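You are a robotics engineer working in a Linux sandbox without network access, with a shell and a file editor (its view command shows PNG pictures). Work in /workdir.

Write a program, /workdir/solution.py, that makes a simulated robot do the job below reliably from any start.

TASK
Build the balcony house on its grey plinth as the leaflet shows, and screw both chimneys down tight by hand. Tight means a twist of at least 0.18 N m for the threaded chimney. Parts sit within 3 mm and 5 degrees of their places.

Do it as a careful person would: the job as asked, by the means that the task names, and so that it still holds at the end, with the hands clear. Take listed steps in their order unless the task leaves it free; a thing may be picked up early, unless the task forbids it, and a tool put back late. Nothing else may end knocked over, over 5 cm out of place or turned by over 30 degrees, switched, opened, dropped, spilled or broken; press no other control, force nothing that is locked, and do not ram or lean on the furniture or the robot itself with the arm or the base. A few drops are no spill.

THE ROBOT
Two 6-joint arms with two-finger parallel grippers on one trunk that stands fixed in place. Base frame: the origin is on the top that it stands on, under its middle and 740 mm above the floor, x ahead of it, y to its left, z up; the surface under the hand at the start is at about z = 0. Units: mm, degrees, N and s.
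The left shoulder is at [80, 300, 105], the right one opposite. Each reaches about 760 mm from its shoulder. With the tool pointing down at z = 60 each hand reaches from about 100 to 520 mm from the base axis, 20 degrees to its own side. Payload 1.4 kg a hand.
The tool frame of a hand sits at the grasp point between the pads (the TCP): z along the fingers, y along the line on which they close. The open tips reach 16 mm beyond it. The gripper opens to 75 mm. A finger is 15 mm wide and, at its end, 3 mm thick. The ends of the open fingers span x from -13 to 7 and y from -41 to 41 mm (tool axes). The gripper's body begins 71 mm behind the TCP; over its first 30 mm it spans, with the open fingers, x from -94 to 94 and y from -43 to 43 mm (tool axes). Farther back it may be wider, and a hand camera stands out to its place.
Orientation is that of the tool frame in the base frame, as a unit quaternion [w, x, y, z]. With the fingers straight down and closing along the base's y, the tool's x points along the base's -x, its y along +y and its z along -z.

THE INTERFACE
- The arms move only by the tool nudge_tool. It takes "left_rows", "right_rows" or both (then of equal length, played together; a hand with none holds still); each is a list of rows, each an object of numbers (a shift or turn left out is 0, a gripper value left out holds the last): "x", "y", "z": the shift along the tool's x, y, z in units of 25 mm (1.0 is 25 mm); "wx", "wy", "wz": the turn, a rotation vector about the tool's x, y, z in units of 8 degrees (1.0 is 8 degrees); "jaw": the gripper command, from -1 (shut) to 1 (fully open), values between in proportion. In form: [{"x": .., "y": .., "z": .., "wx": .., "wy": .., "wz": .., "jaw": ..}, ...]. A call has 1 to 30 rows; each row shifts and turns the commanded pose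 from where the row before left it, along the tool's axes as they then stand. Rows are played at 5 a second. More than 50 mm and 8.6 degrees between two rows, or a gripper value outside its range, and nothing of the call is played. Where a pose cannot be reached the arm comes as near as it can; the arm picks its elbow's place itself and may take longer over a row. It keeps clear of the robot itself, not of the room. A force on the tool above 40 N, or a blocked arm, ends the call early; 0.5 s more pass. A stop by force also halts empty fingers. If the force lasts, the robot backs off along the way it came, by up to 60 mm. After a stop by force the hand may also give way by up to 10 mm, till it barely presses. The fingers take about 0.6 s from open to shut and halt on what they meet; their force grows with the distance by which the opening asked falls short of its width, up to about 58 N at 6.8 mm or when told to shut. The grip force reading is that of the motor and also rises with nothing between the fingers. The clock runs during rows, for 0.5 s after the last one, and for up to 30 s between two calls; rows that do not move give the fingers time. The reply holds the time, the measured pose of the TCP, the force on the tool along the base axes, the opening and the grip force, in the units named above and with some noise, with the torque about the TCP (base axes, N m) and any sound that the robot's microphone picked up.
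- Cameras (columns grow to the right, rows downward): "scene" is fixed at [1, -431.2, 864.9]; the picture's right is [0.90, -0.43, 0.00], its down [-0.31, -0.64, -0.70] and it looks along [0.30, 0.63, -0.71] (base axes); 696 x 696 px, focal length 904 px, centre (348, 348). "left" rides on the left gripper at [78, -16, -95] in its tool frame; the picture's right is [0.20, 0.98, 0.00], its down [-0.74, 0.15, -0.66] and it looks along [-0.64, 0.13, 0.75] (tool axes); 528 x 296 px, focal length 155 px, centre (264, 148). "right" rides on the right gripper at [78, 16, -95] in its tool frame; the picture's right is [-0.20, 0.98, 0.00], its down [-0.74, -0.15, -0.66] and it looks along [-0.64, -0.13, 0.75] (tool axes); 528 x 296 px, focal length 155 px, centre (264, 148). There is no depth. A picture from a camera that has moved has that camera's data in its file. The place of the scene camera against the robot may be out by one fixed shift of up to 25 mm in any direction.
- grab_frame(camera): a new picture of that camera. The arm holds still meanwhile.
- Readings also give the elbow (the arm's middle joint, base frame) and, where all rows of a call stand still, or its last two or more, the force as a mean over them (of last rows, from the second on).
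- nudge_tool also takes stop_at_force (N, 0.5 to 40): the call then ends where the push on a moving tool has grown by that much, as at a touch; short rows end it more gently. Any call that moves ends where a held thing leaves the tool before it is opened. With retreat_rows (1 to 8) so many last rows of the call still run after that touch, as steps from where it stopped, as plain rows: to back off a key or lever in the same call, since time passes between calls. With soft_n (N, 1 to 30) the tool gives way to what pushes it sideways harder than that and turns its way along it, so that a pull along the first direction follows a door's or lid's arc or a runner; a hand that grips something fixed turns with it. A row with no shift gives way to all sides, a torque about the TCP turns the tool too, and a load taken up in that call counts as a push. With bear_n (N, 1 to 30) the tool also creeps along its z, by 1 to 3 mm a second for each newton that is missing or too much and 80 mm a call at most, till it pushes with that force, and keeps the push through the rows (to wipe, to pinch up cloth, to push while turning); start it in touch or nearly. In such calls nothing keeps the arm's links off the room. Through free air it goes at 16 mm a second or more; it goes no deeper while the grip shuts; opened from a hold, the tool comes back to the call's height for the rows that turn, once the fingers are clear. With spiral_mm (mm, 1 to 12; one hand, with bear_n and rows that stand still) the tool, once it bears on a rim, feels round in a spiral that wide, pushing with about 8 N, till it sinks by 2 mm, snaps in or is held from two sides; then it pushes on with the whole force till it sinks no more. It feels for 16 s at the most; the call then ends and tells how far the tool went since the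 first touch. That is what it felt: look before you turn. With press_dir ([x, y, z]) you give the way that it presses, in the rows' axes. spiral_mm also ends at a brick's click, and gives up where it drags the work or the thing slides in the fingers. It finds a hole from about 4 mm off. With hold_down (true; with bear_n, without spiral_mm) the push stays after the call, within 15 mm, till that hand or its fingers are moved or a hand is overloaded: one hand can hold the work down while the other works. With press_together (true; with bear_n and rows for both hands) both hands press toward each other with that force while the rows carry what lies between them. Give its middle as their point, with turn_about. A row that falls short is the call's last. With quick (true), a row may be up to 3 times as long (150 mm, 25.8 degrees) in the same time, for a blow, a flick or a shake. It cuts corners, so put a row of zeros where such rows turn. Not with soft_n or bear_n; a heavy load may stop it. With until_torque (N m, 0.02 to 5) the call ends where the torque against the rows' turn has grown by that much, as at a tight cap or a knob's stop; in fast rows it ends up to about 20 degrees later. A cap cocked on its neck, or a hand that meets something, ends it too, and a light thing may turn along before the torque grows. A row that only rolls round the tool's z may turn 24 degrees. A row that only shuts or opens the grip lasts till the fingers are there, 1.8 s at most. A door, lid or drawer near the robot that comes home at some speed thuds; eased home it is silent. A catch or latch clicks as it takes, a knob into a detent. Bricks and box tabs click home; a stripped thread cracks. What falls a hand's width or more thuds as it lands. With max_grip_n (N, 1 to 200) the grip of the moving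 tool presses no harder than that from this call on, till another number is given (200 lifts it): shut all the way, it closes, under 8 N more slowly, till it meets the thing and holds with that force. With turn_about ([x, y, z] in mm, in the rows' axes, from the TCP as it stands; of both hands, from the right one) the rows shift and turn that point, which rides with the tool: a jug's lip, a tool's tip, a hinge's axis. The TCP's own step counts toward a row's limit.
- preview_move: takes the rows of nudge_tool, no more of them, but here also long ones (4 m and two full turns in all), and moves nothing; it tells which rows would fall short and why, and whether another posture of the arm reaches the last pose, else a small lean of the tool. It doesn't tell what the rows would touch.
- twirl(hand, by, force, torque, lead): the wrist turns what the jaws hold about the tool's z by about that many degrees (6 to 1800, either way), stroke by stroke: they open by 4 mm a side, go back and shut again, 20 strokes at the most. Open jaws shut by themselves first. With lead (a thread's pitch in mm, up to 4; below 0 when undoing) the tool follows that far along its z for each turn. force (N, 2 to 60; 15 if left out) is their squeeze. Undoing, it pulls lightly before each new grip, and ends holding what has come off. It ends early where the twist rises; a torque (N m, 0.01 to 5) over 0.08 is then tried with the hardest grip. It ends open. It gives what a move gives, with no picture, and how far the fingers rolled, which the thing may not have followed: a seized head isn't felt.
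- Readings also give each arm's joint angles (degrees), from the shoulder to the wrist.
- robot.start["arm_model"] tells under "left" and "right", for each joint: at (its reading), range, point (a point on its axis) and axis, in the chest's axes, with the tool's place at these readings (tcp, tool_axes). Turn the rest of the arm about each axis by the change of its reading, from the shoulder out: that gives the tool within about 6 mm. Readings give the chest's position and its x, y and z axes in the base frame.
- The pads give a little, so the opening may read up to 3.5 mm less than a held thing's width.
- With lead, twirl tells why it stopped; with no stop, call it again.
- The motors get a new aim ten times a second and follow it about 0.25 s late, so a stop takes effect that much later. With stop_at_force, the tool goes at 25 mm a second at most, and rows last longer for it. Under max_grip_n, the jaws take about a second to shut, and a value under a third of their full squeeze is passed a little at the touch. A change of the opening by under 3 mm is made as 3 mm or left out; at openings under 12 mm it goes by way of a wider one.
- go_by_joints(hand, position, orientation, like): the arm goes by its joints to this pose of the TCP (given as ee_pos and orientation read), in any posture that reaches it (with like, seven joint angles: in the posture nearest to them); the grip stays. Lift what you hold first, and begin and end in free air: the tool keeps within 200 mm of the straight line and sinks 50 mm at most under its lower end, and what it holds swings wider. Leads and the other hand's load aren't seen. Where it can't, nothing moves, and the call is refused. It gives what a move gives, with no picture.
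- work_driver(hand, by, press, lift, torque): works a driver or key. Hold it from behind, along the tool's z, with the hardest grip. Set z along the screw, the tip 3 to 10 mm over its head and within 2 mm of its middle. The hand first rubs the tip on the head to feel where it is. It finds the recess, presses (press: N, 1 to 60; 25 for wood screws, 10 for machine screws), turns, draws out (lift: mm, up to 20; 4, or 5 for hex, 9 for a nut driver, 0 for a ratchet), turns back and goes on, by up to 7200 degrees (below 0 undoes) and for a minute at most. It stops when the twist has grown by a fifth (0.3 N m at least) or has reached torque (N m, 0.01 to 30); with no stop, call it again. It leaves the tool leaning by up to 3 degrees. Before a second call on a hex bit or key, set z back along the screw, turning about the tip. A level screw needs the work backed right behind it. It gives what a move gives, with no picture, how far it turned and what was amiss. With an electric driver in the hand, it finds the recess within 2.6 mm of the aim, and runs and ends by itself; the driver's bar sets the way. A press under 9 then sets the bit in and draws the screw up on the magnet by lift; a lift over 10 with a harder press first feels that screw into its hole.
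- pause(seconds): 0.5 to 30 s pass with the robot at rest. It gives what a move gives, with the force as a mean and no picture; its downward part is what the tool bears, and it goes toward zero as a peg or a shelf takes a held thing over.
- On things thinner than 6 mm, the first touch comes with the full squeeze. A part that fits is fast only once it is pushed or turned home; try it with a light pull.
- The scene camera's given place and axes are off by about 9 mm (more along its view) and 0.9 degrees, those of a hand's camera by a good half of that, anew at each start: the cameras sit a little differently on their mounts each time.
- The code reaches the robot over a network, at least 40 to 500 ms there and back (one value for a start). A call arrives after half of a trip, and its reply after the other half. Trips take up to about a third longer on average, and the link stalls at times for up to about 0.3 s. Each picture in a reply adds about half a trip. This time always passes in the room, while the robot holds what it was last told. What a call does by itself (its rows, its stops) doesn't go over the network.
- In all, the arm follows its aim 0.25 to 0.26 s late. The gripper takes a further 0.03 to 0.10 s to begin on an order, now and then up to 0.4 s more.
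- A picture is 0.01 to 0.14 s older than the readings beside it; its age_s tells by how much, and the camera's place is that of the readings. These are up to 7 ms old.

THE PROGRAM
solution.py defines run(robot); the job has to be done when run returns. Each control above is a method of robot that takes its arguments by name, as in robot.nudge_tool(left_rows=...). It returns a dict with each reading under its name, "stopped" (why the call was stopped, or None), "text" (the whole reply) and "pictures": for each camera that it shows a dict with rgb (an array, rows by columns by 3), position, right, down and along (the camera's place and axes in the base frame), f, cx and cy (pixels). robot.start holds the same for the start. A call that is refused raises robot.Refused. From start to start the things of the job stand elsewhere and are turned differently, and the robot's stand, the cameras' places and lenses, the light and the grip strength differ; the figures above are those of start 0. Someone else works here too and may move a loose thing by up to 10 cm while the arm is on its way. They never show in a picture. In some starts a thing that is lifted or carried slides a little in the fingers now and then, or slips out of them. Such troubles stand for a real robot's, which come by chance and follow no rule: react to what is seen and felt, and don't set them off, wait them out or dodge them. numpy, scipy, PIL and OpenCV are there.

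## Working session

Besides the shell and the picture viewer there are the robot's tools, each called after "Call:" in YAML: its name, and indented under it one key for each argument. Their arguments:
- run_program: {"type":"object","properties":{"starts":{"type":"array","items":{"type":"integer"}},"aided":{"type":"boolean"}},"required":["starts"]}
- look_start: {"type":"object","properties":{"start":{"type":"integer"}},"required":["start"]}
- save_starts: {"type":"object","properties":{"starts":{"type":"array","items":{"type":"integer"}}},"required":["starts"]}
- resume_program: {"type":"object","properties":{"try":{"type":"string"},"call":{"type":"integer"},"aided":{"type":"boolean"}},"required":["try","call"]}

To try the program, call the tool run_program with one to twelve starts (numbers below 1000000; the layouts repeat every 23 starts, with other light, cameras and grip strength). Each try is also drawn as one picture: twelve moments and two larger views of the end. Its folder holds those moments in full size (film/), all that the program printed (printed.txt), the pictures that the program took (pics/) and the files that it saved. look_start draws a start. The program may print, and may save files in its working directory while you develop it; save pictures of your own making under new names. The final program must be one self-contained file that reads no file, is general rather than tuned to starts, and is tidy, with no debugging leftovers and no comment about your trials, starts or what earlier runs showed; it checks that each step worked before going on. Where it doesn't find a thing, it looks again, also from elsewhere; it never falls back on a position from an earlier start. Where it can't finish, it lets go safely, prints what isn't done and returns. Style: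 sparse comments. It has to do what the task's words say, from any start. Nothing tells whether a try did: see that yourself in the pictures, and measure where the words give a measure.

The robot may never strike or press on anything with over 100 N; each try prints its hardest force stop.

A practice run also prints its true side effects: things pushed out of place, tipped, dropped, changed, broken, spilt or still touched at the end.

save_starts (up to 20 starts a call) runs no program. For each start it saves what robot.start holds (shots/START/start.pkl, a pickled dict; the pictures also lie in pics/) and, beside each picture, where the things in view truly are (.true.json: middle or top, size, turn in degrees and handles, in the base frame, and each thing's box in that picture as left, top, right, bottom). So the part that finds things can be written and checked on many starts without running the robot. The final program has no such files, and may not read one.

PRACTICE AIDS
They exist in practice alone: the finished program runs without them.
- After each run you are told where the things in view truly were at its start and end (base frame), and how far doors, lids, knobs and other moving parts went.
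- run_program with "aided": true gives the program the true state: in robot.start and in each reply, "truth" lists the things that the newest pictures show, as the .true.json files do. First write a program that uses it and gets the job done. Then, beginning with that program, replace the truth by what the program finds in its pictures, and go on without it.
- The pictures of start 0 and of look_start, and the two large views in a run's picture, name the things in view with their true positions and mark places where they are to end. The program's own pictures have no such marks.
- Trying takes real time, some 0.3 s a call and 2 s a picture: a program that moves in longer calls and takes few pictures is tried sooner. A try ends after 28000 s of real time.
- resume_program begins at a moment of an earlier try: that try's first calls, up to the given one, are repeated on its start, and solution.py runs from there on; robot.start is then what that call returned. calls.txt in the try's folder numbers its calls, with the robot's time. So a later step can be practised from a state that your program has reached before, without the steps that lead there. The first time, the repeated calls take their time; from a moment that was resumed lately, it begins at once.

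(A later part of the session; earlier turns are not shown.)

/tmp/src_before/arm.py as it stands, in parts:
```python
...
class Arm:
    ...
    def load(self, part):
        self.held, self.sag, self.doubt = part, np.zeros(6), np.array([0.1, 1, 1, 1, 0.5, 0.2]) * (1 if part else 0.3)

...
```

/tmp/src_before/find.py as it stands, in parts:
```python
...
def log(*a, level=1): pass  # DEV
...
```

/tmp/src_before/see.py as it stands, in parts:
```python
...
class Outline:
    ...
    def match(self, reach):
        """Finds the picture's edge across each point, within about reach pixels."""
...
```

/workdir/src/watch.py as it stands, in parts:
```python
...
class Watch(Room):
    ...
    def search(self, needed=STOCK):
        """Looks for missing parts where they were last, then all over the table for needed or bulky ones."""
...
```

```bash
cd /workdir && cat src/see.py
```

```text
from parts import *

# ---------------------------------------------------------------- pictures and model fitting

OPPONENT = np.array([[1 / 3, 1 / 3, 1 / 3], [1.0, -1.0, 0.0], [-0.45, -0.45, 0.9]], np.float32)
# Log colours against the table's: lightness and its spread, hue, saturation, its change with
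# lightness, its spread, and the spread across the hue.
TONES = {NOTHING: (-0.1, 0.25, -55, 0.0, 0.0, 0.016, 0.02),
         WHITE: (0.3, 0.36, -56, 0.055, -0.08, 0.022, 0.02),
         STONE: (-0.2, 0.28, -53, 0.16, -0.06, 0.034, 0.02),
         BLUE: (-1.0, 0.55, 113, 0.42, -0.08, 0.17, 0.06),
         RED: (-0.8, 0.55, -29, 0.89, -0.22, 0.22, 0.045),
         BROWN: (-0.85, 0.3, -44, 0.6, -0.3, 0.1, 0.035),
         CLAY: (-0.4, 0.33, -40, 0.72, -0.22, 0.085, 0.03),
         GREEN: (-0.57, 0.5, -139, 0.27, -0.14, 0.085, 0.08),
         YELLOW: (-0.15, 0.45, -72, 0.55, -0.31, 0.11, 0.04),
         WOOD: (-0.27, 0.38, -57, 0.5, -0.12, 0.075, 0.028)}
SHADED = 0.3


def camera_pose(picture):
    u, _, v = np.linalg.svd(np.array([picture["right"], picture["down"], picture["along"]]).T)
    T = shift(picture["position"])
    T[:3, :3] = u @ v
    return T


def lookup(image, uv, how=cv2.INTER_LINEAR):
    flat = (uv.reshape(-1, 2) - 0.5).clip(-9, 9999)
    grid = np.zeros((len(flat) // 128 * 128 + 128, 2), np.float32)
    grid[:len(flat)] = flat
    out = cv2.remap(image, grid.reshape(-1, 128, 2), None, how, borderMode=cv2.BORDER_REPLICATE)
    return out.reshape(len(grid), -1)[:len(flat)].reshape(uv.shape[:-1] + image.shape[2:])


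def lattice(*ranges):
    return np.stack(np.meshgrid(*ranges, indexing="ij"), -1).astype(float)


def log_colour(rgb):
    return np.log(rgb + np.float32(8)) @ OPPONENT.T


class View:
    def __init__(self, picture, node, robot_bodies=(), grey=None):
        self.rgb, self.f = np.asarray(picture["rgb"]), picture["f"]
        self.centre = np.array([picture["cx"], picture["cy"]])
        self.size = np.array(self.rgb.shape[1::-1])
        self.node, self.robot_bodies, self.grey = node, list(robot_bodies), grey

    @property
    def eye(self):
        return self.node.world[:3, 3]

    @property
    @functools.lru_cache(3)
    def image(self):
        return cv2.GaussianBlur(cv2.transform(self.rgb.astype(np.float32), OPPONENT), (0, 0), 0.55)

    @property
    @functools.lru_cache(2)
    def grain(self):
        """The edges' strength and direction, the angle doubled."""
        gx, gy = (cv2.Sobel(self.image, -1, *d, scale=1 / 8) for d in ((1, 0), (0, 1)))
        xx, yy, xy = (cv2.transform(a, np.ones((1, 3))) for a in (gx * gx, gy * gy, gx * gy))
        k = 1 / (xx + yy + (0.06 * (self.image[..., 0] + 30)) ** 2)
        return cv2.merge([(xx - yy) * k, 2 * xy * k])

    @property
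    @functools.lru_cache(2)
    def paint_maps(self):
        return np.concatenate([(255 * self.paints(rows)).astype(np.uint8) for rows in
                               np.array_split(cv2.GaussianBlur(self.rgb, (0, 0), 0.7), 12)], 1)

    def paints(self, rgb):
        """How likely each paint is for these colours."""
        light, a, b = np.moveaxis(log_colour(rgb) - np.float32(self.grey), -1, 0).copy()
        odds = np.zeros((ROBOT + 1,) + light.shape, np.float32)
        for paint, (l0, dl, hue, s0, slope, ds, dh) in TONES.items():
            c, s = math.cos(math.radians(hue)), math.sin(math.radians(hue))
            miss = (((light - l0) / dl) ** 2 + ((c * a + s * b - s0 - slope * (light - l0)) / ds) ** 2
                    + ((c * b - s * a) / dh) ** 2)
            odds[paint] = (dl * ds * dh) ** -0.7 / np.square(np.square(1 + miss / 5))
        odds /= odds.sum(0) + 0.5
        odds[PAPER], odds[DARK] = odds[WHITE], light < -0.5
        return odds

    def table_colours(self):
        uv = lattice(*(np.arange(3, n, 7) for n in self.size)).reshape(-1, 2)
        rays = self.rays(uv)
        p = self.eye - rays * self.eye[2] / np.minimum(rays[:, 2:], -1e-3)
        top = (abs(p[:, :2] - (290, 0)) < (240, 600)).all(1)
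        return log_colour(lookup(self.rgb, uv[top][cast(self.eye, rays[top], self.robot_bodies)[3] < 0]))

    def project(self, P):
        c = apply(inv(self.node.world), P)
        return c[..., :2] / np.maximum(c[..., 2:], 1e-3) * self.f + self.centre

    def rays(self, uv):
        d = np.concatenate([(uv - self.centre) / self.f, np.ones(uv.shape[:-1] + (1,))], -1)
        return unit(d) @ self.node.world[:3, :3].T

    def within(self, uv, rim=3):
        return ((uv > rim) & (uv < self.size - rim)).all(-1)


def commonest_grey(colours):
    colours = colours[(norm(colours[:, 1:]) < 0.22) & (colours[:, 0] > 3.8)]
    some = colours[::len(colours) // 400 + 1] / (0.3, 0.02, 0.02)
    crowd = norm(some[:, None] - some) < 1
    return some[crowd[crowd.sum(1).argmax()]].mean(0) * (0.3, 0.02, 0.02)


class Outline:
    """Points on the edges of a body that one view can see."""

    def __init__(self, view, body, others=(), gap=2.5):
        self.view, self.body = view, body
        shape, W = body.shape, body.world
        eye = apply(inv(W), view.eye)
        front1, front2 = (((eye - shape.a) * n).sum(1) > 0 for n in (shape.n1, shape.n2))
        edge = np.nonzero(np.where(shape.round, front1 != front2, front1 | front2))[0]
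        a, b = shape.a[edge] - eye, shape.b[edge] - eye
        la, lb, length = norm(a), norm(b), norm(unit(a) - unit(b)) * view.f / gap
        count = np.ceil(length + 1e-6).astype(int)
        i = np.repeat(np.arange(len(edge)), count)
        s = (np.arange(len(i)) - (np.cumsum(count) - count)[i] + 0.5) / count[i]
        s = s * la[i] / (s * la[i] + (1 - s) * lb[i])
        self.points, self.along = shape.a[edge[i]] + (b - a)[i] * s[:, None], unit(b - a)[i]
        self.weight = (length / count)[i] * np.where(apply(W, self.points)[:, 2] < 1, SHADED, 1)
        self.inward = np.zeros(len(i))
        uv, n = self.pixels()
        shown = view.within(uv) & (length[i] > 0.08)
        self.keep(shown)
        rays = view.rays(uv[shown] + n[shown] * np.array([0, -0.2, 0.2, -1.9, 1.9])[:, None, None])
        bodies = list(dict.fromkeys([body, *others, *view.robot_bodies])) if shown.any() else []
        depth, paint, normal, which = cast(view.eye, rays.reshape(-1, 3), bodies)
        depth, paint, which = (x.reshape(5, len(self.points)) for x in (depth, paint, which))
        normal = normal.reshape(rays.shape)

        def differ(j, k, limit):
            bent = ((normal[j] * normal[k]).sum(1) < limit) & (paint[j] != NOTHING)
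            return (paint[j] != paint[k]) | bent

        reach = norm(self.points - eye)
        self.weight *= np.where(paint[1] != paint[2], 1.0, 0.5)
        self.weight *= np.where(differ(1, 3, -0.2) | differ(2, 4, -0.2), 0.3, 1.0)
        sharp = ~shape.round[edge[i][shown]]
        self.weight *= np.where((differ(1, 3, 0.5) | differ(2, 4, 0.5)) & sharp, 0.5, 1.0)
        main = (which == 0) & (paint == shape.paint[0])
        self.inward = 1.0 * main[2] - main[1]
        hidden = ((paint == ROBOT) & (which > 0) & (depth < reach + 3)).any(0)
        self.keep((depth[0] > reach - 0.2) & differ(1, 2, 0.85) & ~hidden)
        self.anchor = self.pixels()[0]

    def keep(self, mask):
        for name in ("points", "along", "weight", "inward"):
            setattr(self, name, getattr(self, name)[mask])

    def pixels(self):
        uv, ahead = self.view.project(apply(self.body.world, [self.points, self.points + 0.05 * self.along]))
        return uv, unit(ahead - uv)[:, ::-1] * (-1, 1)

    def match(self, reach):
        """Finds the picture's edge across each point, within about reach pixels."""
        uv, n = self.pixels()
        s = np.arange(-math.ceil(2 * reach) - 3, math.ceil(2 * reach) + 4) * 0.5
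        line = uv[:, None] + n[:, None] * s[:, None]
        side = 1.1 * (n[:, ::-1] * (1, -1))[:, None]
        taps = lookup(self.view.image, np.array([line - side, line, line + side]), cv2.INTER_CUBIC)
        mean = taps.mean(0)
        slope, skew = norm(mean[:, 2:] - mean[:, :-2]), norm(taps[2] - taps[0])[:, 2:-2] / 2.2
        left, mid, right = slope[:, :-2], slope[:, 1:-1], slope[:, 2:]
        force = (mid - skew - 1.0).clip(0) / (mean[:, 2:-2, 0].clip(0) + 30)
        force = force / (force + 0.045) * ((mid >= left) & (mid > right))
        best = (force * np.exp(-(s[2:-2] / reach) ** 2 * 0.7)).argmax(1)
        left, mid, right, self.force = (x[np.arange(len(uv)), best] for x in (left, mid, right, force))
        offset = s[2:-2][best] + (0.25 * (right - left) / (2 * mid - left - right + 1e-6)).clip(-0.3, 0.3)
        self.normal, self.target = n, uv + n * offset[:, None]

    def residual(self):
        P, C = apply(self.body.world, self.points), self.view.node.world
        c = (P - C[:3, 3]) @ C[:3, :3]
        z = np.maximum(c[:, 2:], 1.0)
        x = c[:, :2] / z
        miss = ((x * self.view.f + self.view.centre - self.target) * self.normal).sum(1)
        pull = np.c_[self.normal, -(self.normal * x).sum(1)] * self.view.f / z @ C[:3, :3].T
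        return miss, P, pull

    def support(self):
        miss = self.residual()[0]
        return (self.weight * (self.force / 0.45).clip(0, 1) * np.exp(-(miss / 0.8) ** 2)).sum()


def normal_equations(outlines, nodes, scale):
    H = np.diag(np.concatenate([node.spread for node in nodes]) ** -2.0)
    g = H @ twist(np.array([inv(node.prior) @ node.T for node in nodes])).ravel()
    for o in outlines:
        carriers = o.body.chain()
        moving = [k for k, node in enumerate(nodes) if (node in carriers) != (node in o.view.node.chain())]
        if not moving:
            continue
        miss, P, pull = o.residual()
        w = o.weight * o.force / (1 + (miss / scale) ** 2) ** 2 / (0.45 * scale + 0.2) ** 2
        J = []
        for k in moving:
            W = nodes[k].world
            along = pull @ W[:3, :3] * (1 if nodes[k] in carriers else -1)
            J += [along, np.radians(np.cross((P - W[:3, 3]) @ W[:3, :3], along))]
        J, columns = np.hstack(J), (6 * np.array(moving)[:, None] + np.arange(6)).ravel()
        H[np.ix_(columns, columns)] += J.T @ (J * w[:, None])
        g[columns] += J.T @ (w * miss)
    return H, g


def align(views, bodies, nodes, others=(), reaches=(3.0, 2.0, 1.2), solve=np.linalg.solve):
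    """Moves the nodes till the bodies' edges lie on those of the pictures."""
    others = [*bodies, *others]
    outlines = [Outline(v, b, others) for v in views for b in bodies]
    for reach in reaches:
        outlines = [o if abs(o.pixels()[0] - o.anchor).max() < 1.5 else Outline(o.view, o.body, others)
                    for o in outlines if len(o.points)]
        outlines = [o for o in outlines if len(o.points)]
        for o in outlines:
            o.match(reach)
        for scale in (1.1 * reach, 0.6 * reach):
            steps = untwist(-solve(*normal_equations(outlines, nodes, scale)).reshape(-1, 6))
            for node, step in zip(nodes, steps):
                node.T = node.T @ step
    return outlines


def agreement(outlines, body=None, view=None):
    """The share of the expected edges that is seen, and their amount."""
    mine = [o for o in outlines if body in (None, o.body) and view in (None, o.view)]
    total = sum(o.weight.sum() for o in mine)
    return sum(o.support() for o in mine) / (total + 1.0), total


def colour_agreement(views, body, others):
    """The share of a body that shows its own paint, small patches counting for more."""
    seen, expected = np.zeros((2, ROBOT + 1))
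    for view in views:
        uv = view.project(apply(body.world, body.shape.corners)).clip(0, view.size)
        low, high = uv.min(0), uv.max(0)
        uv = lattice(*np.linspace(low, high, 20).T).reshape(-1, 2)
        _, paint, _, which = cast(view.eye, view.rays(uv), [body, *others, *view.robot_bodies])
        uv, paint = uv[which == 0], paint[which == 0]
        area = np.prod(high - low) ** 0.75
        np.add.at(expected, paint, area)
        odds = view.paints(lookup(view.rgb, uv))[paint, np.arange(len(uv))]
        np.add.at(seen, paint, area * np.minimum(2 * odds, 1))
    weight = np.sqrt(expected)
    weight[STEEL] = 0
    return (seen / (expected + 1e-9)) @ weight / (weight.sum() + 1e-9)


def paint_lead(views, a, b, others):
    """How much better the first of two bodies suits the pixels where they would look different."""
    leads = [np.zeros(30)]
    for view in views:
        uv = view.project(np.concatenate([apply(body.world, body.shape.corners) for body in (a, b)])).clip(0, view.size)
        uv = lattice(*(np.arange(low, high + 1, 1.5) for low, high in zip(uv.min(0), uv.max(0)))).reshape(-1, 2)
        paints = np.array([cast(view.eye, view.rays(uv), [body, *others, *view.robot_bodies])[1] for body in (a, b)])
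        odds = np.log(view.paints(lookup(view.rgb, uv))[paints, np.arange(len(uv))] + 0.05)
        leads.append((odds[0] - odds[1])[paints[0] != paints[1]])
    return np.concatenate(leads).mean()


class Matcher:
    """Scores many poses at once against a picture's edges and the borders of one paint."""

    def __init__(self, view, paint=None):
        self.view, self.field, self.blurred = view, view.grain, {}
        if paint is not None:
            area = view.paint_maps[paint].astype(np.float32) / 255
            slopes = [cv2.Sobel(area, -1, *d, scale=0.4) for d in ((1, 0), (0, 1))]
            self.field = cv2.merge([view.grain, *slopes])

    def search(self, bodies, node, spread, others=(), blurs=(3.5, 2.4, 1.6, 1.0), count=2000):
        view = self.view
        outlines = [Outline(view, b, [*bodies, *others], gap=4) for b in bodies]
        P, n, w, inward = (np.concatenate(x) for x in zip(*[
            (apply(o.body.world, o.points), o.pixels()[1], o.weight, o.inward) for o in outlines]))
        if len(P) < 4:
            return 0.0
        some = np.argsort(-w * RANDOM.uniform(0.3, 1, len(w)))[:80 + 12 * len(bodies)]
        wanted = np.c_[n[:, 0] ** 2 - n[:, 1] ** 2, 2 * n.prod(1), n * inward[:, None]] * w[:, None]
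        wanted = np.float32(wanted[some, :self.field.shape[2]] / (w[some].sum() + 1.5)).ravel()
        local = np.float32(np.c_[apply(inv(node.world), P[some]), np.ones(len(some))].T)
        lens = np.c_[np.eye(3, 2) * view.f, np.r_[view.centre - 0.5, 1], np.zeros(3)]
        lens = lens @ inv(view.node.world) @ node.world
        x, spread = np.zeros((1, 6)), np.array(spread, float)
        for level, blur in enumerate(blurs):
            if blur not in self.blurred:
                self.blurred[blur] = cv2.GaussianBlur(self.field, (0, 0), blur)
            tries = count // 3 if level else count
            x = np.r_[x, x[np.arange(tries) % len(x)] + RANDOM.normal(size=(tries, 6)) * spread]
            c = (np.float32(lens @ untwist(x)).reshape(-1, 4) @ local).reshape(len(x), 3, -1)
            z = np.maximum(c[:, 2], 1)
            found = cv2.remap(self.blurred[blur], c[:, 0] / z, c[:, 1] / z, cv2.INTER_LINEAR)
            score = found.reshape(len(x), -1) @ wanted
            x, spread = x[np.argsort(-score)[:max(3, count // 80 >> level)]], spread * (0.5 if level else 0.3)
        node.T = node.T @ (inv(untwist(x[0])) if node in view.node.chain() else untwist(x[0]))
        return score.max()
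```

```bash
cd /workdir && cat seq.py; cat runs/031_start105/printed.txt; ls runs/031_start105/pics | grep png | awk -F_ '$1>95' | tr '\n' ' '; sed -n 125,200p runs/031_start105/calls.txt | cut -c1-150
```

```text
import sys,glob,json,cv2,numpy as np
d,a,b=sys.argv[1],int(sys.argv[2]),int(sys.argv[3]); T=[]
for f in sorted(glob.glob(f'/workdir/runs/{d}/pics/*.png'),key=lambda s:int(s.split('/')[-1].split('_')[0])):
    n=int(f.split('/')[-1].split('_')[0])
    if a<=n<=b:
        im=cv2.imread(f); j=json.load(open(f[:-3]+'json'))
        if im.shape[0]>400: im=np.pad(cv2.resize(im,(296,296)),((0,0),(0,232),(0,0)))
        im=cv2.resize(im,(528,296)); cv2.putText(im,f.split('/')[-1][:-4]+' '+str(np.round(j['position']).astype(int)),(5,18),0,0.55,(0,255,0),2); T.append(im)
while len(T)%3: T.append(0*T[0])
cv2.imwrite('/workdir/v/m.jpg',np.vstack([np.hstack(T[k:k+3]) for k in range(0,len(T),3)]))
Setback: the right arm fell short of its aim
Setback: the right arm fell short of its aim
Setback: the right arm fell short of its aim
Setback: the right arm fell short of its aim
Setback: the right arm fell short of its aim
Setback: the right arm fell short of its aim
Setback: the right arm fell short of its aim
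Setback: the right arm fell short of its aim
Setback: the right arm fell short of its aim
Setback: the right arm fell short of its aim
Setback: the right arm fell short of its aim
Setback: the right arm was stopped: stopped in row 2 (right hand): the force on the tool passed its limit at 47 N (the readings are from after the stop); the commanded pose is now the measured one
Setback: the right arm fell short of its aim
Not done: ground storey not fitted, door not fitted, floor not fitted, upper storey not fitted, shutter not fitted, shutter not fitted, baluster not fitted, baluster not fitted, baluster not fitted, baluster not fitted, handrail not fitted, roof not fitted, chimney not fitted, chimney not fitted
096_left.png 098_scene.png 101_left.png 103_left.png 105_left.png 108_left.png 110_left.png 111_left.png 114_left.png 116_left.png 120_right.png 123_right.png 124_right.png 127_right.png 129_right.png 131_right.png 134_right.png 135_right.png 139_right.png 143_right.png 144_scene.png 156_right.png 157_scene.png 160_left.png 162_left.png 163_scene.png 167_left.png 169_left.png 178_left.png 183_right.png 186_right.png 187_right.png 188_scene.png 197_right.png 198_right.png 200_right.png 201_scene.png 205_right.png 207_right.png 217_right.png 219_right.png 223_right.png 224_right.png 226_right.png 230_right.png 232_right.png 237_right.png 241_right.png 242_right.png 243_right.png 247_right.png 251_right.png 253_right.png 258_right.png 262_right.png 266_right.png 268_right.png 272_right.png 275_right.png 279_right.png 280_right.png 282_right.png 286_right.png 288_right.png 125 305.9 s nudge_tool
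126 307.3 s nudge_tool
127 309.2 s nudge_tool
128 309.6 s grab_frame
129 310.1 s grab_frame
130 315.2 s nudge_tool
131 322.1 s nudge_tool
132 322.6 s grab_frame
133 324.2 s nudge_tool
134 324.6 s grab_frame
135 325.2 s grab_frame
136 327.4 s nudge_tool
137 329.2 s nudge_tool
138 330.7 s nudge_tool
139 331.2 s grab_frame
140 337.8 s nudge_tool
141 338.2 s grab_frame
142 339.6 s nudge_tool
143 340.8 s nudge_tool
144 341.9 s nudge_tool
145 343.4 s nudge_tool
146 344.6 s nudge_tool
147 346.0 s nudge_tool
148 347.9 s nudge_tool
149 348.3 s grab_frame
150 353.5 s nudge_tool
151 360.4 s nudge_tool
152 363.0 s nudge_tool
153 363.4 s grab_frame
154 364.9 s nudge_tool
155 366.0 s nudge_tool
156 366.5 s grab_frame
157 367.1 s grab_frame
158 367.8 s grab_frame
159 369.8 s nudge_tool
160 370.9 s nudge_tool
161 372.0 s nudge_tool
162 373.1 s nudge_tool
163 374.3 s nudge_tool
164 375.4 s nudge_tool
165 377.3 s nudge_tool
166 378.8 s nudge_tool
167 379.2 s grab_frame
168 379.8 s grab_frame
169 384.6 s nudge_tool
170 385.0 s grab_frame
171 385.6 s grab_frame
172 387.9 s nudge_tool
173 389.0 s nudge_tool
174 390.5 s nudge_tool
175 390.9 s grab_frame
176 396.0 s nudge_tool
177 396.4 s grab_frame
178 397.9 s nudge_tool
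179 399.1 s nudge_tool
180 400.3 s nudge_tool
181 401.4 s nudge_tool
182 402.5 s nudge_tool
183 403.7 s nudge_tool
184 404.9 s nudge_tool
185 406.2 s nudge_tool
186 406.6 s grab_frame
187 408.9 s nudge_tool
188 409.3 s grab_frame
189 410.9 s nudge_tool
190 412.0 s nudge_tool
191 413.3 s nudge_tool
192 413.7 s grab_frame
193 414.3 s grab_frame
194 416.5 s nudge_tool
195 417.0 s grab_frame
196 418.7 s nudge_tool
197 419.8 s nudge_tool
198 421.4 s nudge_tool
199 421.9 s grab_frame
200 424.3 s nudge_tool
```

```bash
cd /workdir && python seq.py 031_start105 186 242
```

```text
(no output)
```

View /workdir/v/m.jpg

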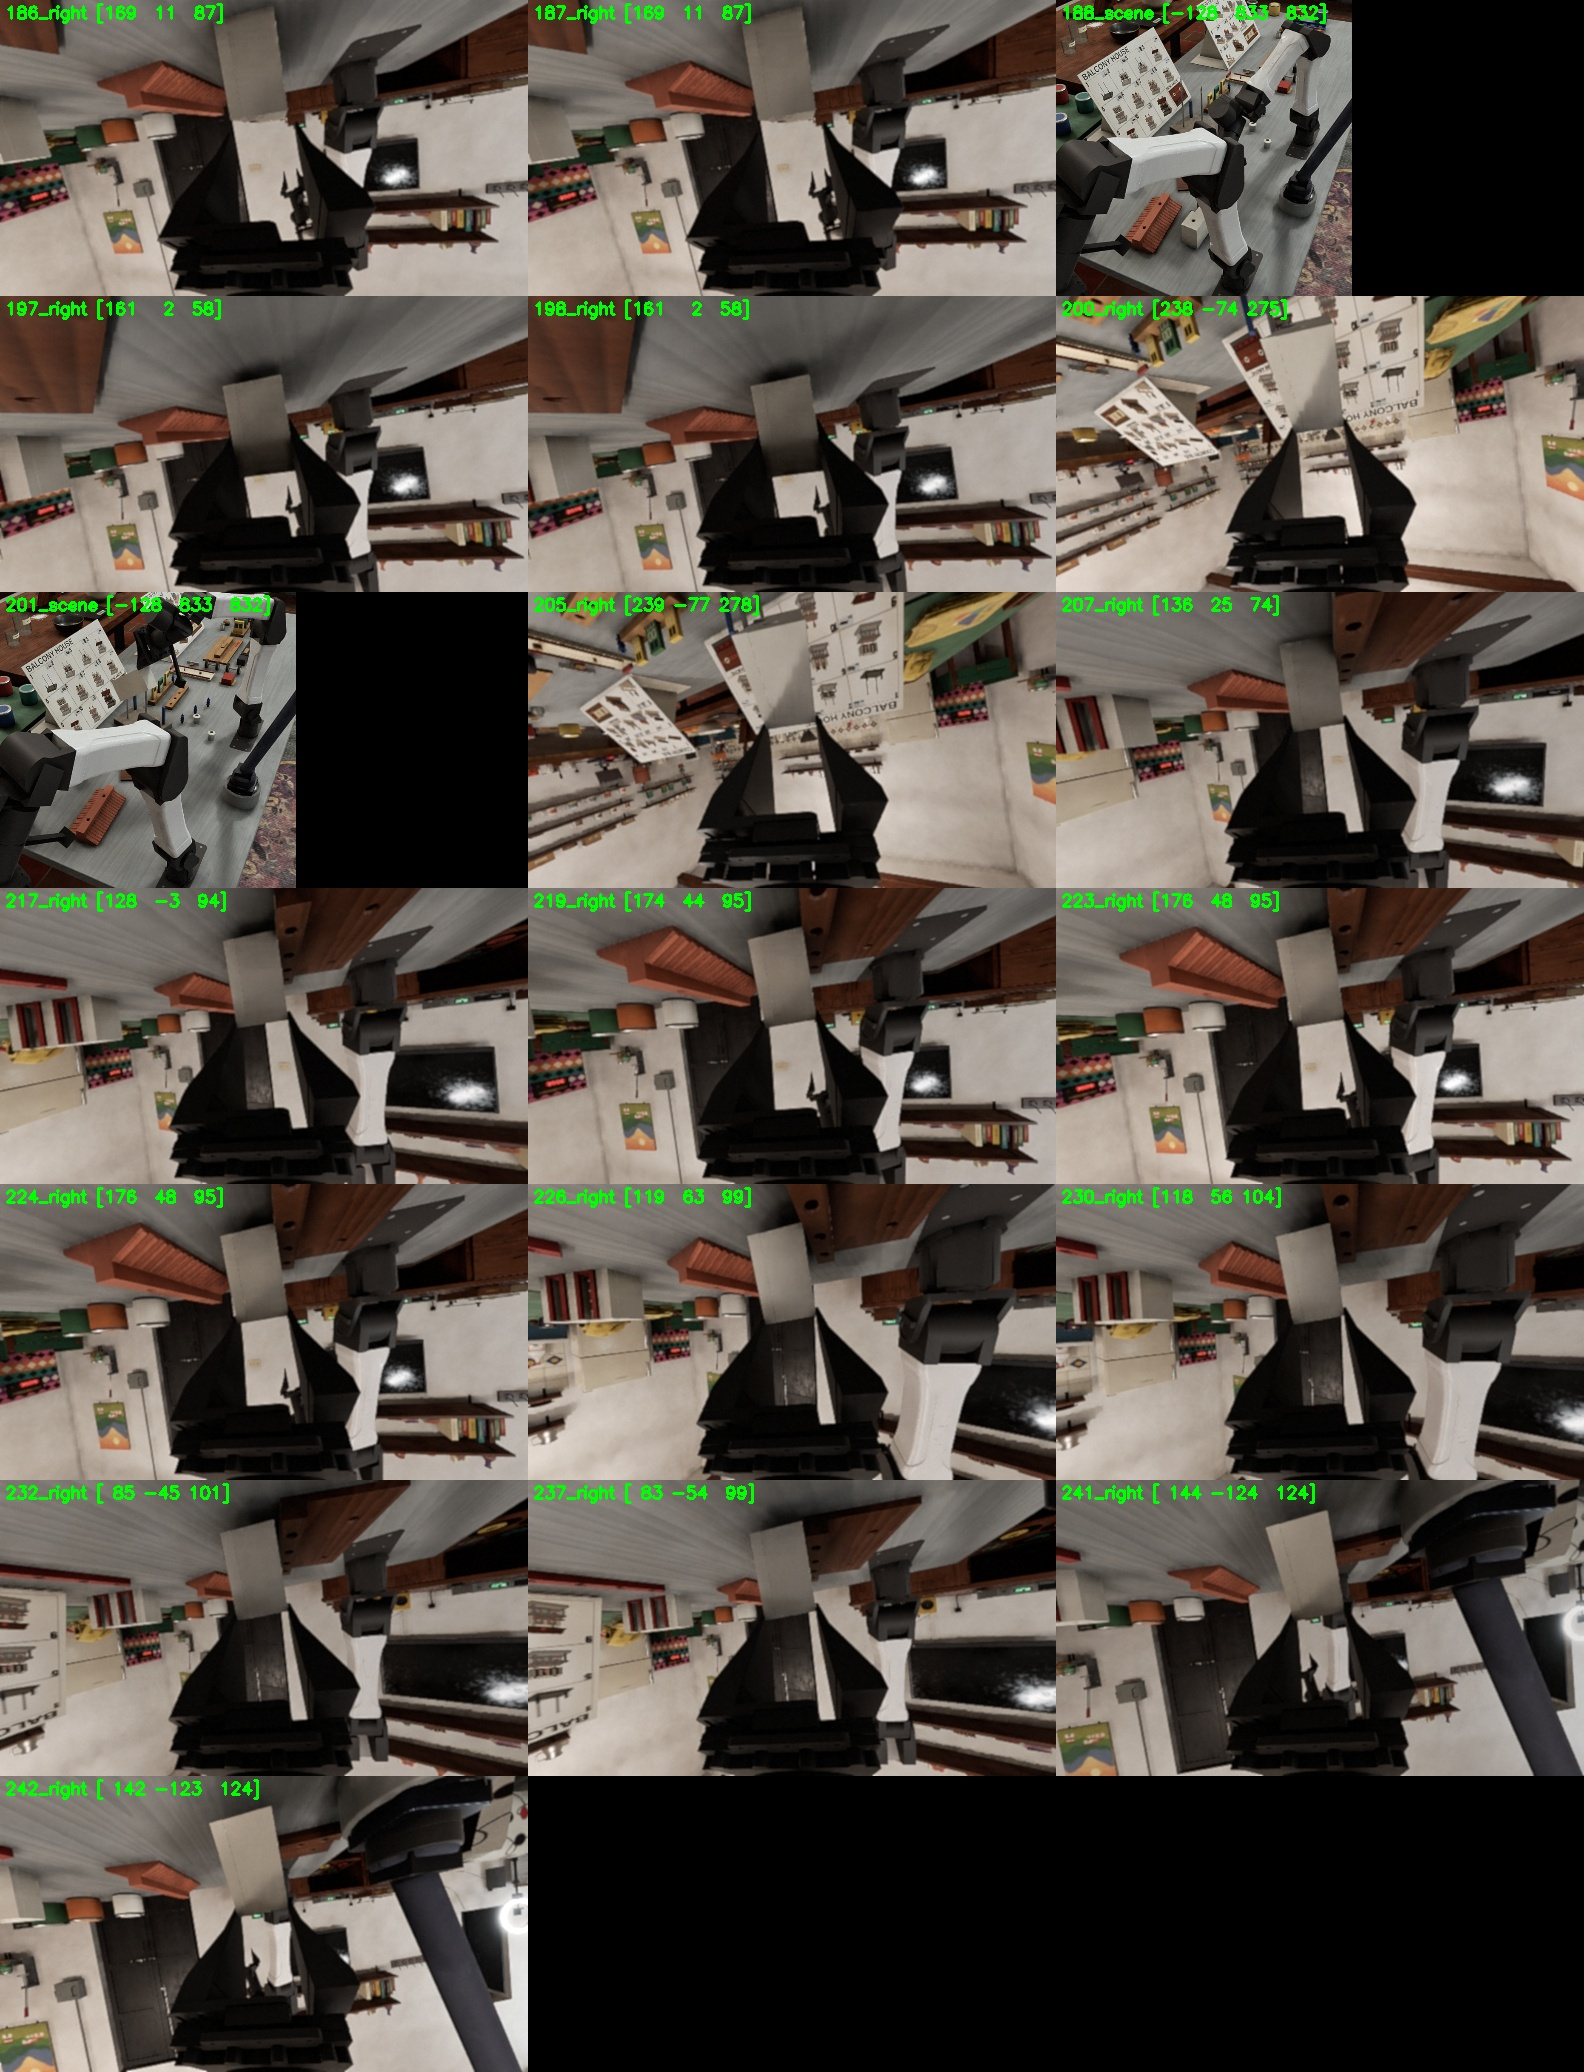

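```bash
cd /workdir && cat > holdstats.py <<'E'
import glob,re,numpy as np,collections
num=r'-?\d+\.?\d*(?:e-?\d+)?'
tot=collections.Counter(); multi=collections.Counter(); rows=[]
for f in sorted(glob.glob('runs/0[23]*/log.txt')+glob.glob('runs/019*/log.txt')):
    last=None
    L=open(f).read().splitlines()
    for i,l in enumerate(L):
        if '] LEG' in l: last=None
        m=re.match(r'\[(\d+) .*?\] hold (\D+) \[(.*?)\] \[(.*?)\] (.*)',l)
        if m:
            v=np.array([float(x) for x in re.findall(num,m[3])]); t=[float(x) for x in re.findall(num,m[4])]
            tot[m[2]]+=1; multi[m[2]]+=len(t)>1
            d=v-(last if last is not None else v*0)
            if np.hypot(d[0],d[2])>4.5 or abs(d[4])>5:
                nxt=[x for x in L[i+1:i+25] if 'SETBACK' in x or 'gauge' in x][:1]
                rows.append(f"{f[5:-8]} {m[1]} {m[2][:7]} {'first' if last is None else ''} d={d[[0,2,4]].round(0)} t={t} {re.findall(num,m[5])} -> {nxt[0].split(']',1)[1][:50] if nxt else ''}")
            last=v
print({k:(multi[k],tot[k]) for k in tot}); print(len(rows)); print('\n'.join(rows[:70]))
E
python holdstats.py
```

```text
{'ground storey': (10, 191), 'door': (2, 119), 'floor': (16, 132), 'upper storey': (64, 276), 'shutter': (0, 228), 'baluster': (154, 468), 'handrail': (45, 118), 'roof': (89, 123), 'chimney': (84, 314)}
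13
019_start31 491 roof first d=[-2.  4.  1.] t=[2.38, 0.0, 0.0, 2.57] ['0.66', '188.71'] ->  gauge roof [-0.03  0.73  0.3  -0.01 -0.04  0.25] 
019_start39 525 baluste  d=[-2.  4. -2.] t=[1.07, 1.09] ['0.63', '15.46', '0.', '0.'] -> 
019_start47 427 baluste first d=[-7. -2. -0.] t=[1.15] ['0.62', '7.8'] ->  gauge baluster [ 0.06 -0.13  0.6   0.02 -0.14  0.
019_start47 462 baluste  d=[ 1.  5. -4.] t=[0.86, 1.06, 1.03] ['0.58', '18.4', '0.69', '6.47'] ->  gauge baluster [-0.48  0.23  0.17  0.21 -0.44 -0.
020_start44 213 upper s first d=[ 0. 11.  3.] t=[2.49, 2.71] ['0.79', '80.45'] ->  gauge upper storey [-1.07  0.35  0.87 -0.02  0.02
020_start45 380 upper s  d=[-1.  7. -8.] t=[1.75, 3.51] ['0.75', '206.32'] ->  SETBACK the upper storey has slid in the fingers,
020_start45 646 baluste first d=[-6. -3. -1.] t=[1.31] ['0.66', '9.81'] ->  SETBACK the baluster has slid in the fingers, or 
020_start53 508 baluste first d=[-4. -2.  0.] t=[1.67] ['0.77', '12.95'] ->  gauge baluster [ 0.48  0.45  0.19 -0.2   0.27 -0.
020_start57 177 floor  d=[-1.  6. -1.] t=[4.17] ['0.84', '213.12'] ->  gauge floor [ 0.47 -0.85 -2.5   0.37  0.13 -0.25]
020_start57 393 shutter first d=[-5. -3. -0.] t=[3.32] ['0.85', '94.41'] ->  gauge shutter [-0.15  0.04  0.73  0.07 -0.12 -0.0
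023_start74 149 door first d=[-5.  2.  3.] t=[2.58, 2.97] ['0.76', '118.66'] ->  gauge door [ 0.2  -0.39  0.03  0.08  0.29  0.01] 
027_start62 113 upper s first d=[-0. 10. -0.] t=[4.32] ['0.87', '207.75'] -> 
027_start85 72 upper s first d=[0. 9. 2.] t=[2.13, 0.0, 0.0, 3.09] ['0.74', '225.14'] -> 
```

```bash
cd /workdir && cat runs/031_start116/printed.txt; python - <<'E'
import glob,json,numpy as np
out=[]
for f in sorted(glob.glob('/workdir/runs/031_start116/pics/*.png'),key=lambda s:int(s.split('/')[-1].split('_')[0])):
    n=int(f.split('/')[-1].split('_')[0])
    if 520<n<1130 and 'scene' not in f:
        p=np.round(json.load(open(f[:-3]+'json'))['position']).astype(int)
        if not out or np.abs(p-out[-1][1]).max()>6: out.append((f.split('/')[-1][:-4],p))
print(' | '.join(f'{a} {p[0]},{p[1]},{p[2]}' for a,p in out))
E
```

```text
Setback: the chimney could not be reached
Setback: the chimney would not go in
Setback: the chimney would not go in
Setback: the chimney would not go in
The house is built and both chimneys are tight.
521_right 338,-321,254 | 524_right 118,-189,130 | 526_right 118,-188,75 | 532_right 311,-56,310 | 534_right 75,-62,148 | 536_right 187,-160,301 | 539_right 214,-432,186 | 542_right 193,-370,308 | 547_right 242,-311,185 | 549_right 254,-145,238 | 552_right 86,-164,181 | 554_right 248,-77,184 | 558_right 217,-347,128 | 561_right 217,-348,74 | 572_right 314,-196,275 | 578_right 317,-192,264 | 661_right 322,-194,284 | 663_right 188,28,70 | 670_right 187,25,117 | 672_right 286,-138,356 | 674_right 250,-426,179 | 678_right 99,79,131 | 680_right 98,79,75 | 688_right 315,-193,281 | 693_right 318,-194,265 | 796_right 320,-193,282 | 798_right 285,-12,66 | 804_right 285,-12,111 | 806_right 247,-203,271 | 809_right 224,-260,279 | 813_right 286,-9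,127 | 816_right 286,-8,73 | 821_right 285,-11,65 | 823_right 314,-192,277 | 829_right 318,-193,264 | 936_right 320,-193,281 | 938_right 244,13,68 | 945_right 244,10,115 | 949_right 194,-410,144 | 952_right 338,-86,265 | 955_right 327,-39,127 | 957_right 329,-38,73 | 968_right 317,-194,280 | 973_right 321,-194,263 | 1064_right 317,-194,278 | 1102_right 332,-110,272
```

```bash
cd /workdir && cat > pick.py <<'E'
import sys,glob,json,cv2,numpy as np
d=sys.argv[1]; T=[]
crop=eval(sys.argv[2])
for n in sys.argv[3:]:
    f=glob.glob(f'/workdir/runs/{d}/pics/{int(n):03d}_*.png')[0]
    im=cv2.imread(f)
    if crop and im.shape[0]<400: im=im[crop[1]:crop[3],crop[0]:crop[2]]
    s=min(528/im.shape[1],396/im.shape[0]); im=cv2.resize(im,None,fx=s,fy=s,interpolation=cv2.INTER_CUBIC)
    im=np.pad(im,((0,396-im.shape[0]),(0,528-im.shape[1]),(0,0))); cv2.putText(im,f.split('/')[-1][:-4],(5,18),0,0.55,(0,255,0),2); T.append(im)
while len(T)%3: T.append(0*T[0])
cv2.imwrite('/workdir/v/m.jpg',np.vstack([np.hstack(T[k:k+3]) for k in range(0,len(T),3)]))
E
ls runs/031_start116/pics | grep png | awk -F_ '$1+0>1040 && $1+0<1330' | sort -n | tr '\n' ' '; python pick.py 031_start116 "(164,60,364,210)" 526 561 578 693 829 973
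```

```text
1041_scene.png 1051_right.png 1052_right.png 1053_scene.png 1064_right.png 1065_scene.png 1102_right.png 1103_scene.png 1141_right.png 1142_scene.png 1174_right.png 1175_scene.png 1177_right.png 1182_right.png 1183_scene.png 1189_right.png 1191_right.png 1192_scene.png 1195_right.png 1196_scene.png 1206_right.png 1207_scene.png 1213_right.png 1214_right.png 1215_scene.png 1225_right.png 1226_scene.png 1255_right.png 1256_scene.png 1286_right.png 1287_scene.png 1319_right.png 1320_scene.png 1322_right.png 1323_scene.png 
```

View /workdir/v/m.jpg

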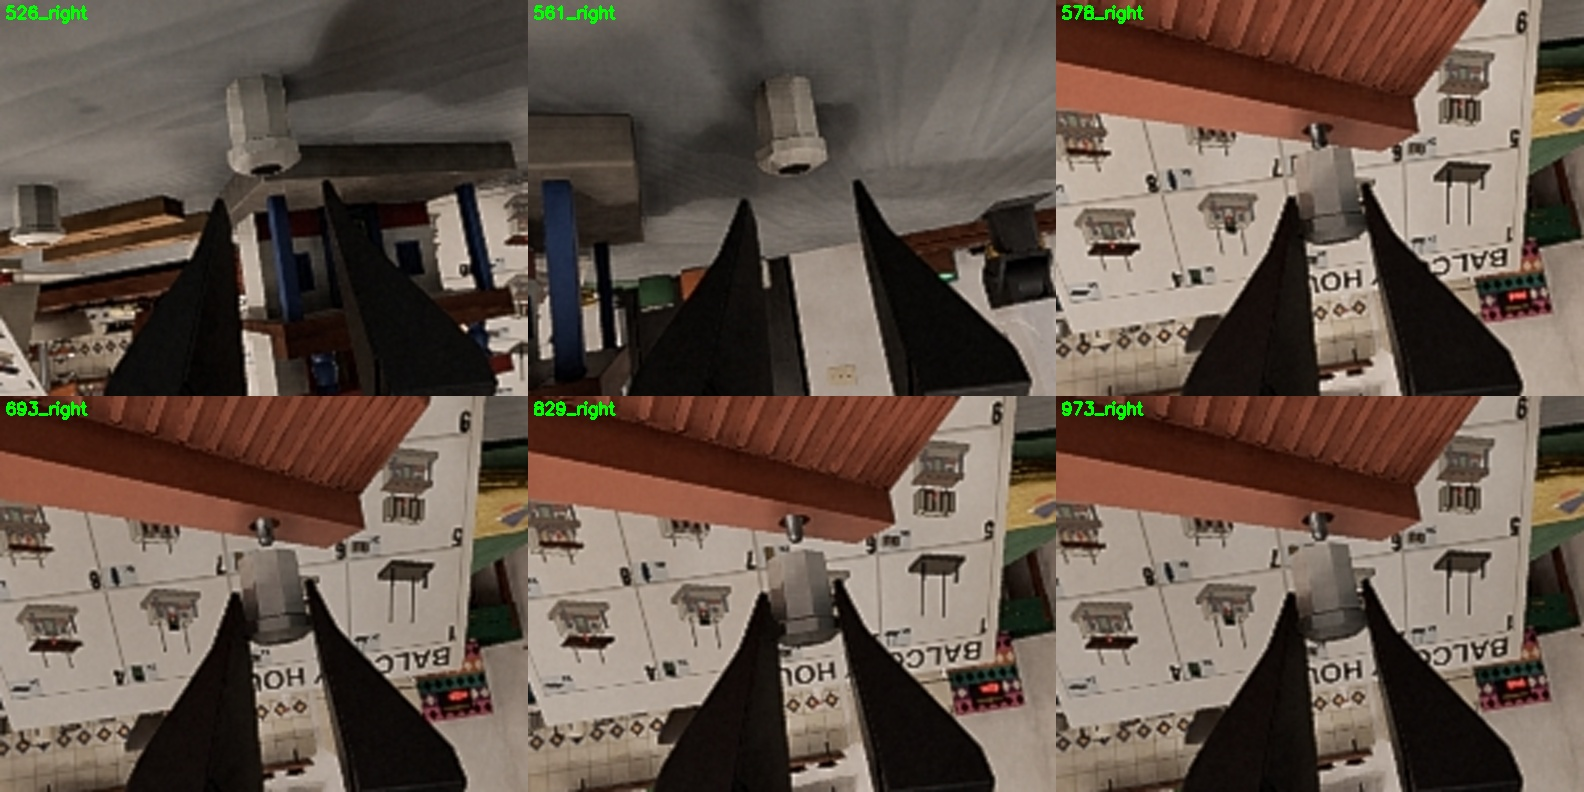

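```bash
cd /workdir && cat > feelstats.py <<'E'
import glob,re,numpy as np,collections,sys
num=r'-?\d+\.?\d*(?:e-?\d+)?'
R=collections.defaultdict(list)
for f in sorted(sum([glob.glob(f'runs/{r}*/log.txt') for r in sys.argv[1:]],[])):
    L=open(f).read().splitlines(); name=None
    for i,l in enumerate(L):
        m=re.search(r'\] LEG (.*?) (left|right) ',l)
        if m: name=m[1]; k=0
        if 'TRUE rel' in l or '] hold ' in l and 'TRUE' not in ''.join(L[i:i+4]):
            nx=[x for x in L[i+1:i+3] if '] lower' in x][:1]
            if nx and 'lower' not in L[i-1]:
                v=[float(x) for x in re.findall(num,nx[0].split('] lower')[1])]
                t=[float(x) for x in re.findall(num,l.split('TRUE rel')[-1])]
                e=[float(x) for x in re.findall(num,l.split('est')[-1])]
                R[name].append((v[3],f[5:-8],k,t[2]-e[2],v[-1])); k+=1
for n,r in R.items():
    s=np.array([x[0] for x in r]); print(n,len(s),np.percentile(s,[0,5,25,50,75,95,100]).round(1),'repeats',sum(x[2]>0 for x in r),'true-est z',np.percentile([x[3] for x in r],[0,5,50,95,100]).round(1))
print([(x[1],x[2],x[0],round(x[3],1),x[4]) for x in R['chimney'] if x[0]>7 or x[2]])
E
python feelstats.py 019 02 03
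```

```text
ground storey 71 [-6.9 -3.1 -1.4  0.2  3.   4.1  9.2] repeats 2 true-est z [-2.1 -1.4 -0.3  0.   0.4]
door 43 [-1.1 -0.2  1.   1.8  3.4  7.7  8.9] repeats 5 true-est z [-0.6 -0.4  0.2  0.7  0.9]
floor 47 [-2.2 -1.6 -0.9 -0.5  1.   2.6  3.4] repeats 0 true-est z [-1.  -0.5  0.   0.4  0.6]
upper storey 117 [-4.6 -2.6 -0.2  2.7  3.2  3.9  6.9] repeats 0 true-est z [-1.8 -1.   0.   0.1  0.7]
shutter 81 [-3.  -2.2 -0.4  0.4  1.4  9.3 11.1] repeats 8 true-est z [-2.2 -0.8  0.1  0.8  1.3]
baluster 174 [-0.8 -0.2  0.4  1.   2.1  7.8  9.8] repeats 27 true-est z [-1.4 -0.6  0.6  2.6  3.8]
handrail 42 [ 1.4  1.9  2.2  2.6  2.9  3.9 10.2] repeats 1 true-est z [-0.8 -0.4  0.5  1.4  2.2]
roof 47 [-2.5 -2.  -1.1  0.3  3.1  8.6  9.1] repeats 8 true-est z [-1.4 -1.3 -0.5  0.4  0.8]
chimney 169 [ 2.6  6.2  6.7  8.6  9.8 10.6 11.4] repeats 93 true-est z [-1.7 -0.9 -0.2  0.4  0.8]
[('019_start26', 0, 8.47, -0.4, 3.6), ('019_start26', 1, 6.43, 0.5, 3.4), ('019_start29', 0, 9.09, -0.6, 2.6), ('019_start29', 1, 8.93, -0.6, 2.7), ('019_start29', 2, 6.77, -0.3, 2.3), ('019_start31', 0, 8.12, -0.2, 4.6), ('019_start32', 0, 8.04, 0.5, 3.1), ('019_start33', 0, 9.82, -1.4, 4.0), ('019_start33', 1, 10.28, -0.9, 2.6), ('019_start33', 2, 10.61, -0.5, 2.0), ('019_start33', 3, 9.29, -0.8, 1.5), ('019_start33', 4, 10.89, -0.3, 3.8), ('019_start33', 5, 6.99, -0.4, 3.4), ('019_start35', 0, 7.06, -0.5, 2.7), ('019_start36', 0, 9.02, -0.9, 3.7), ('019_start36', 1, 6.72, -0.3, 2.7), ('019_start38', 0, 10.22, 0.2, 3.6), ('019_start38', 1, 10.14, -0.8, 3.2), ('019_start38', 2, 10.18, -1.1, 3.7), ('019_start38', 3, 10.98, -1.3, 3.6), ('019_start38', 4, 10.72, -1.2, 4.5), ('019_start38', 5, 6.69, 0.3, 3.0), ('019_start39', 0, 8.96, -0.2, 3.2), ('019_start39', 1, 9.57, -0.3, 2.6), ('019_start39', 2, 10.03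, 0.5, 2.9), ('019_start39', 3, 8.47, -0.1, 2.2), ('019_start39', 4, 7.09, -0.7, 3.3), ('019_start40', 0, 10.34, 0.3, 4.6), ('019_start40', 1, 11.38, -1.7, 2.2), ('019_start40', 2, 10.48, 0.2, 3.3), ('019_start40', 3, 9.35, -0.3, 3.2), ('019_start40', 4, 10.33, 0.1, 4.4), ('019_start40', 5, 10.03, -0.3, 4.2), ('019_start40', 6, 10.44, 0.2, 2.4), ('019_start40', 7, 6.85, -0.2, 3.6), ('019_start40', 0, 9.15, 0.1, 1.7), ('019_start40', 1, 6.9, -0.5, 3.6), ('019_start47', 0, 9.35, -0.9, 3.1), ('019_start47', 1, 9.3, -0.5, 3.8), ('019_start47', 2, 7.83, -0.4, 4.8), ('019_start47', 0, 7.04, -0.7, 3.4), ('020_start41', 0, 10.09, -0.4, 3.1), ('020_start41', 1, 6.85, -0.8, 3.1), ('020_start41', 0, 9.33, -0.2, 2.8), ('020_start41', 1, 8.5, -0.3, 2.9), ('020_start41', 2, 10.29, -0.5, 3.0), ('020_start41', 3, 6.92, -0.5, 3.7), ('020_start46', 0, 8.7, 0.0, 2.8), ('020_start46', 1, 7.02, -0.7, 4.4), ('020_start46', 0, 8.57, -0.4, 3.5), ('020_start46', 1, 8.69, 0.2, 2.4), ('020_start46', 2, 6.58, -0.2, 2.9), ('020_start48', 0, 8.44, -0.3, 2.3), ('020_start48', 1, 6.39, 0.2, 3.6), ('020_start50', 0, 8.98, -0.3, 2.6), ('020_start50', 1, 6.76, 0.4, 2.9), ('020_start50', 0, 7.15, -0.2, 3.9), ('020_start53', 0, 9.88, -0.3, 2.1), ('020_start53', 1, 9.19, -0.0, 2.7), ('020_start53', 2, 10.0, 0.4, 1.5), ('020_start53', 3, 6.75, 0.2, 2.7), ('020_start53', 0, 8.39, -0.7, 3.5), ('020_start53', 1, 9.62, 0.2, 3.8), ('020_start53', 2, 10.23, 0.3, 3.4), ('020_start53', 3, 8.67, -0.4, 2.3), ('020_start53', 4, 9.9, 0.5, 3.7), ('020_start53', 5, 8.54, -0.1, 2.4), ('020_start53', 6, 9.56, 0.0, 3.9), ('020_start53', 7, 8.17, 0.7, 2.8), ('020_start57', 0, 9.08, -0.1, 2.8), ('020_start57', 1, 6.51, 0.2, 3.5), ('020_start57', 0, 10.38, -0.5, 2.4), ('020_start57', 1, 9.19, 0.0, 2.7), ('020_start57', 2, 6.98,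 -0.6, 3.8), ('020_start59', 0, 8.53, 0.5, 3.5), ('020_start59', 1, 6.56, 0.1, 4.1), ('023_start61', 0, 9.13, 0.4, 3.1), ('023_start61', 1, 10.66, -0.8, 3.4), ('023_start61', 2, 6.36, 0.4, 3.5), ('023_start62', 0, 9.13, 0.2, 3.5), ('023_start62', 1, 7.15, -0.3, 2.8), ('023_start73', 0, 10.09, -0.6, 3.5), ('023_start73', 1, 10.37, -0.8, 4.9), ('023_start73', 2, 10.72, -0.9, 4.1), ('023_start73', 3, 10.61, -0.7, 3.2), ('023_start73', 4, 10.27, -0.0, 2.3), ('023_start73', 5, 9.51, -0.2, 2.1), ('023_start73', 6, 10.4, -0.3, 3.4), ('023_start73', 7, 10.27, -0.6, 3.5), ('023_start73', 8, 6.99, -0.1, 3.8), ('023_start73', 0, 9.5, -0.2, 4.5), ('023_start73', 1, 9.55, 0.0, 1.9), ('023_start73', 2, 7.38, -0.1, 4.4), ('023_start75', 0, 9.62, -0.6, 3.4), ('023_start75', 1, 6.57, 0.3, 3.5), ('023_start76', 0, 9.5, -0.2, 3.8), ('023_start76', 1, 7.02, -0.5, 3.3), ('023_start76', 0, 9.2, -0.6, 3.2), ('023_start76', 1, 9.19, -0.4, 4.0), ('023_start76', 2, 9.24, -0.9, 2.8), ('023_start76', 3, 9.0, -0.6, 3.3), ('023_start76', 4, 10.64, -0.8, 2.9), ('023_start76', 5, 7.09, -0.6, 4.4), ('023_start77', 0, 8.63, -0.7, 2.4), ('023_start77', 1, 6.6, -0.2, 3.7), ('023_start78', 0, 10.38, 0.2, 2.8), ('023_start78', 1, 10.38, 0.1, 3.4), ('023_start78', 2, 9.29, 0.0, 2.2), ('023_start78', 3, 10.45, -0.7, 2.8), ('023_start78', 4, 9.77, -0.2, 3.1), ('023_start78', 5, 9.84, -0.4, 2.8), ('023_start78', 6, 7.28, 0.1, 2.2), ('023_start79', 0, 9.64, -0.0, 3.1), ('023_start79', 1, 9.32, -1.1, 4.3), ('023_start79', 2, 10.14, 0.4, 4.5), ('023_start79', 3, 10.45, -0.1, 3.4), ('023_start79', 4, 10.77, -0.7, 2.6), ('023_start79', 5, 9.05, 0.3, 3.6), ('023_start79', 6, 10.39, -0.8, 2.7), ('023_start79', 7, 7.25, 0.0, 4.4), ('023_start80', 0, 8.35, 0.3, 3.1), ('023_start80', 1, 8.88, -0.2, 3.7), ('023_start80', 2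, 8.75, 0.1, 2.8), ('023_start80', 3, 6.38, -0.2, 4.1), ('023_start80', 0, 9.45, -0.2, 4.6), ('023_start80', 1, 9.93, -0.1, 2.4), ('023_start80', 2, 9.78, 0.0, 4.2), ('023_start80', 3, 8.97, -0.4, 2.8), ('023_start80', 4, 10.54, -0.1, 4.5), ('023_start80', 5, 7.33, -0.5, 4.0)]
```

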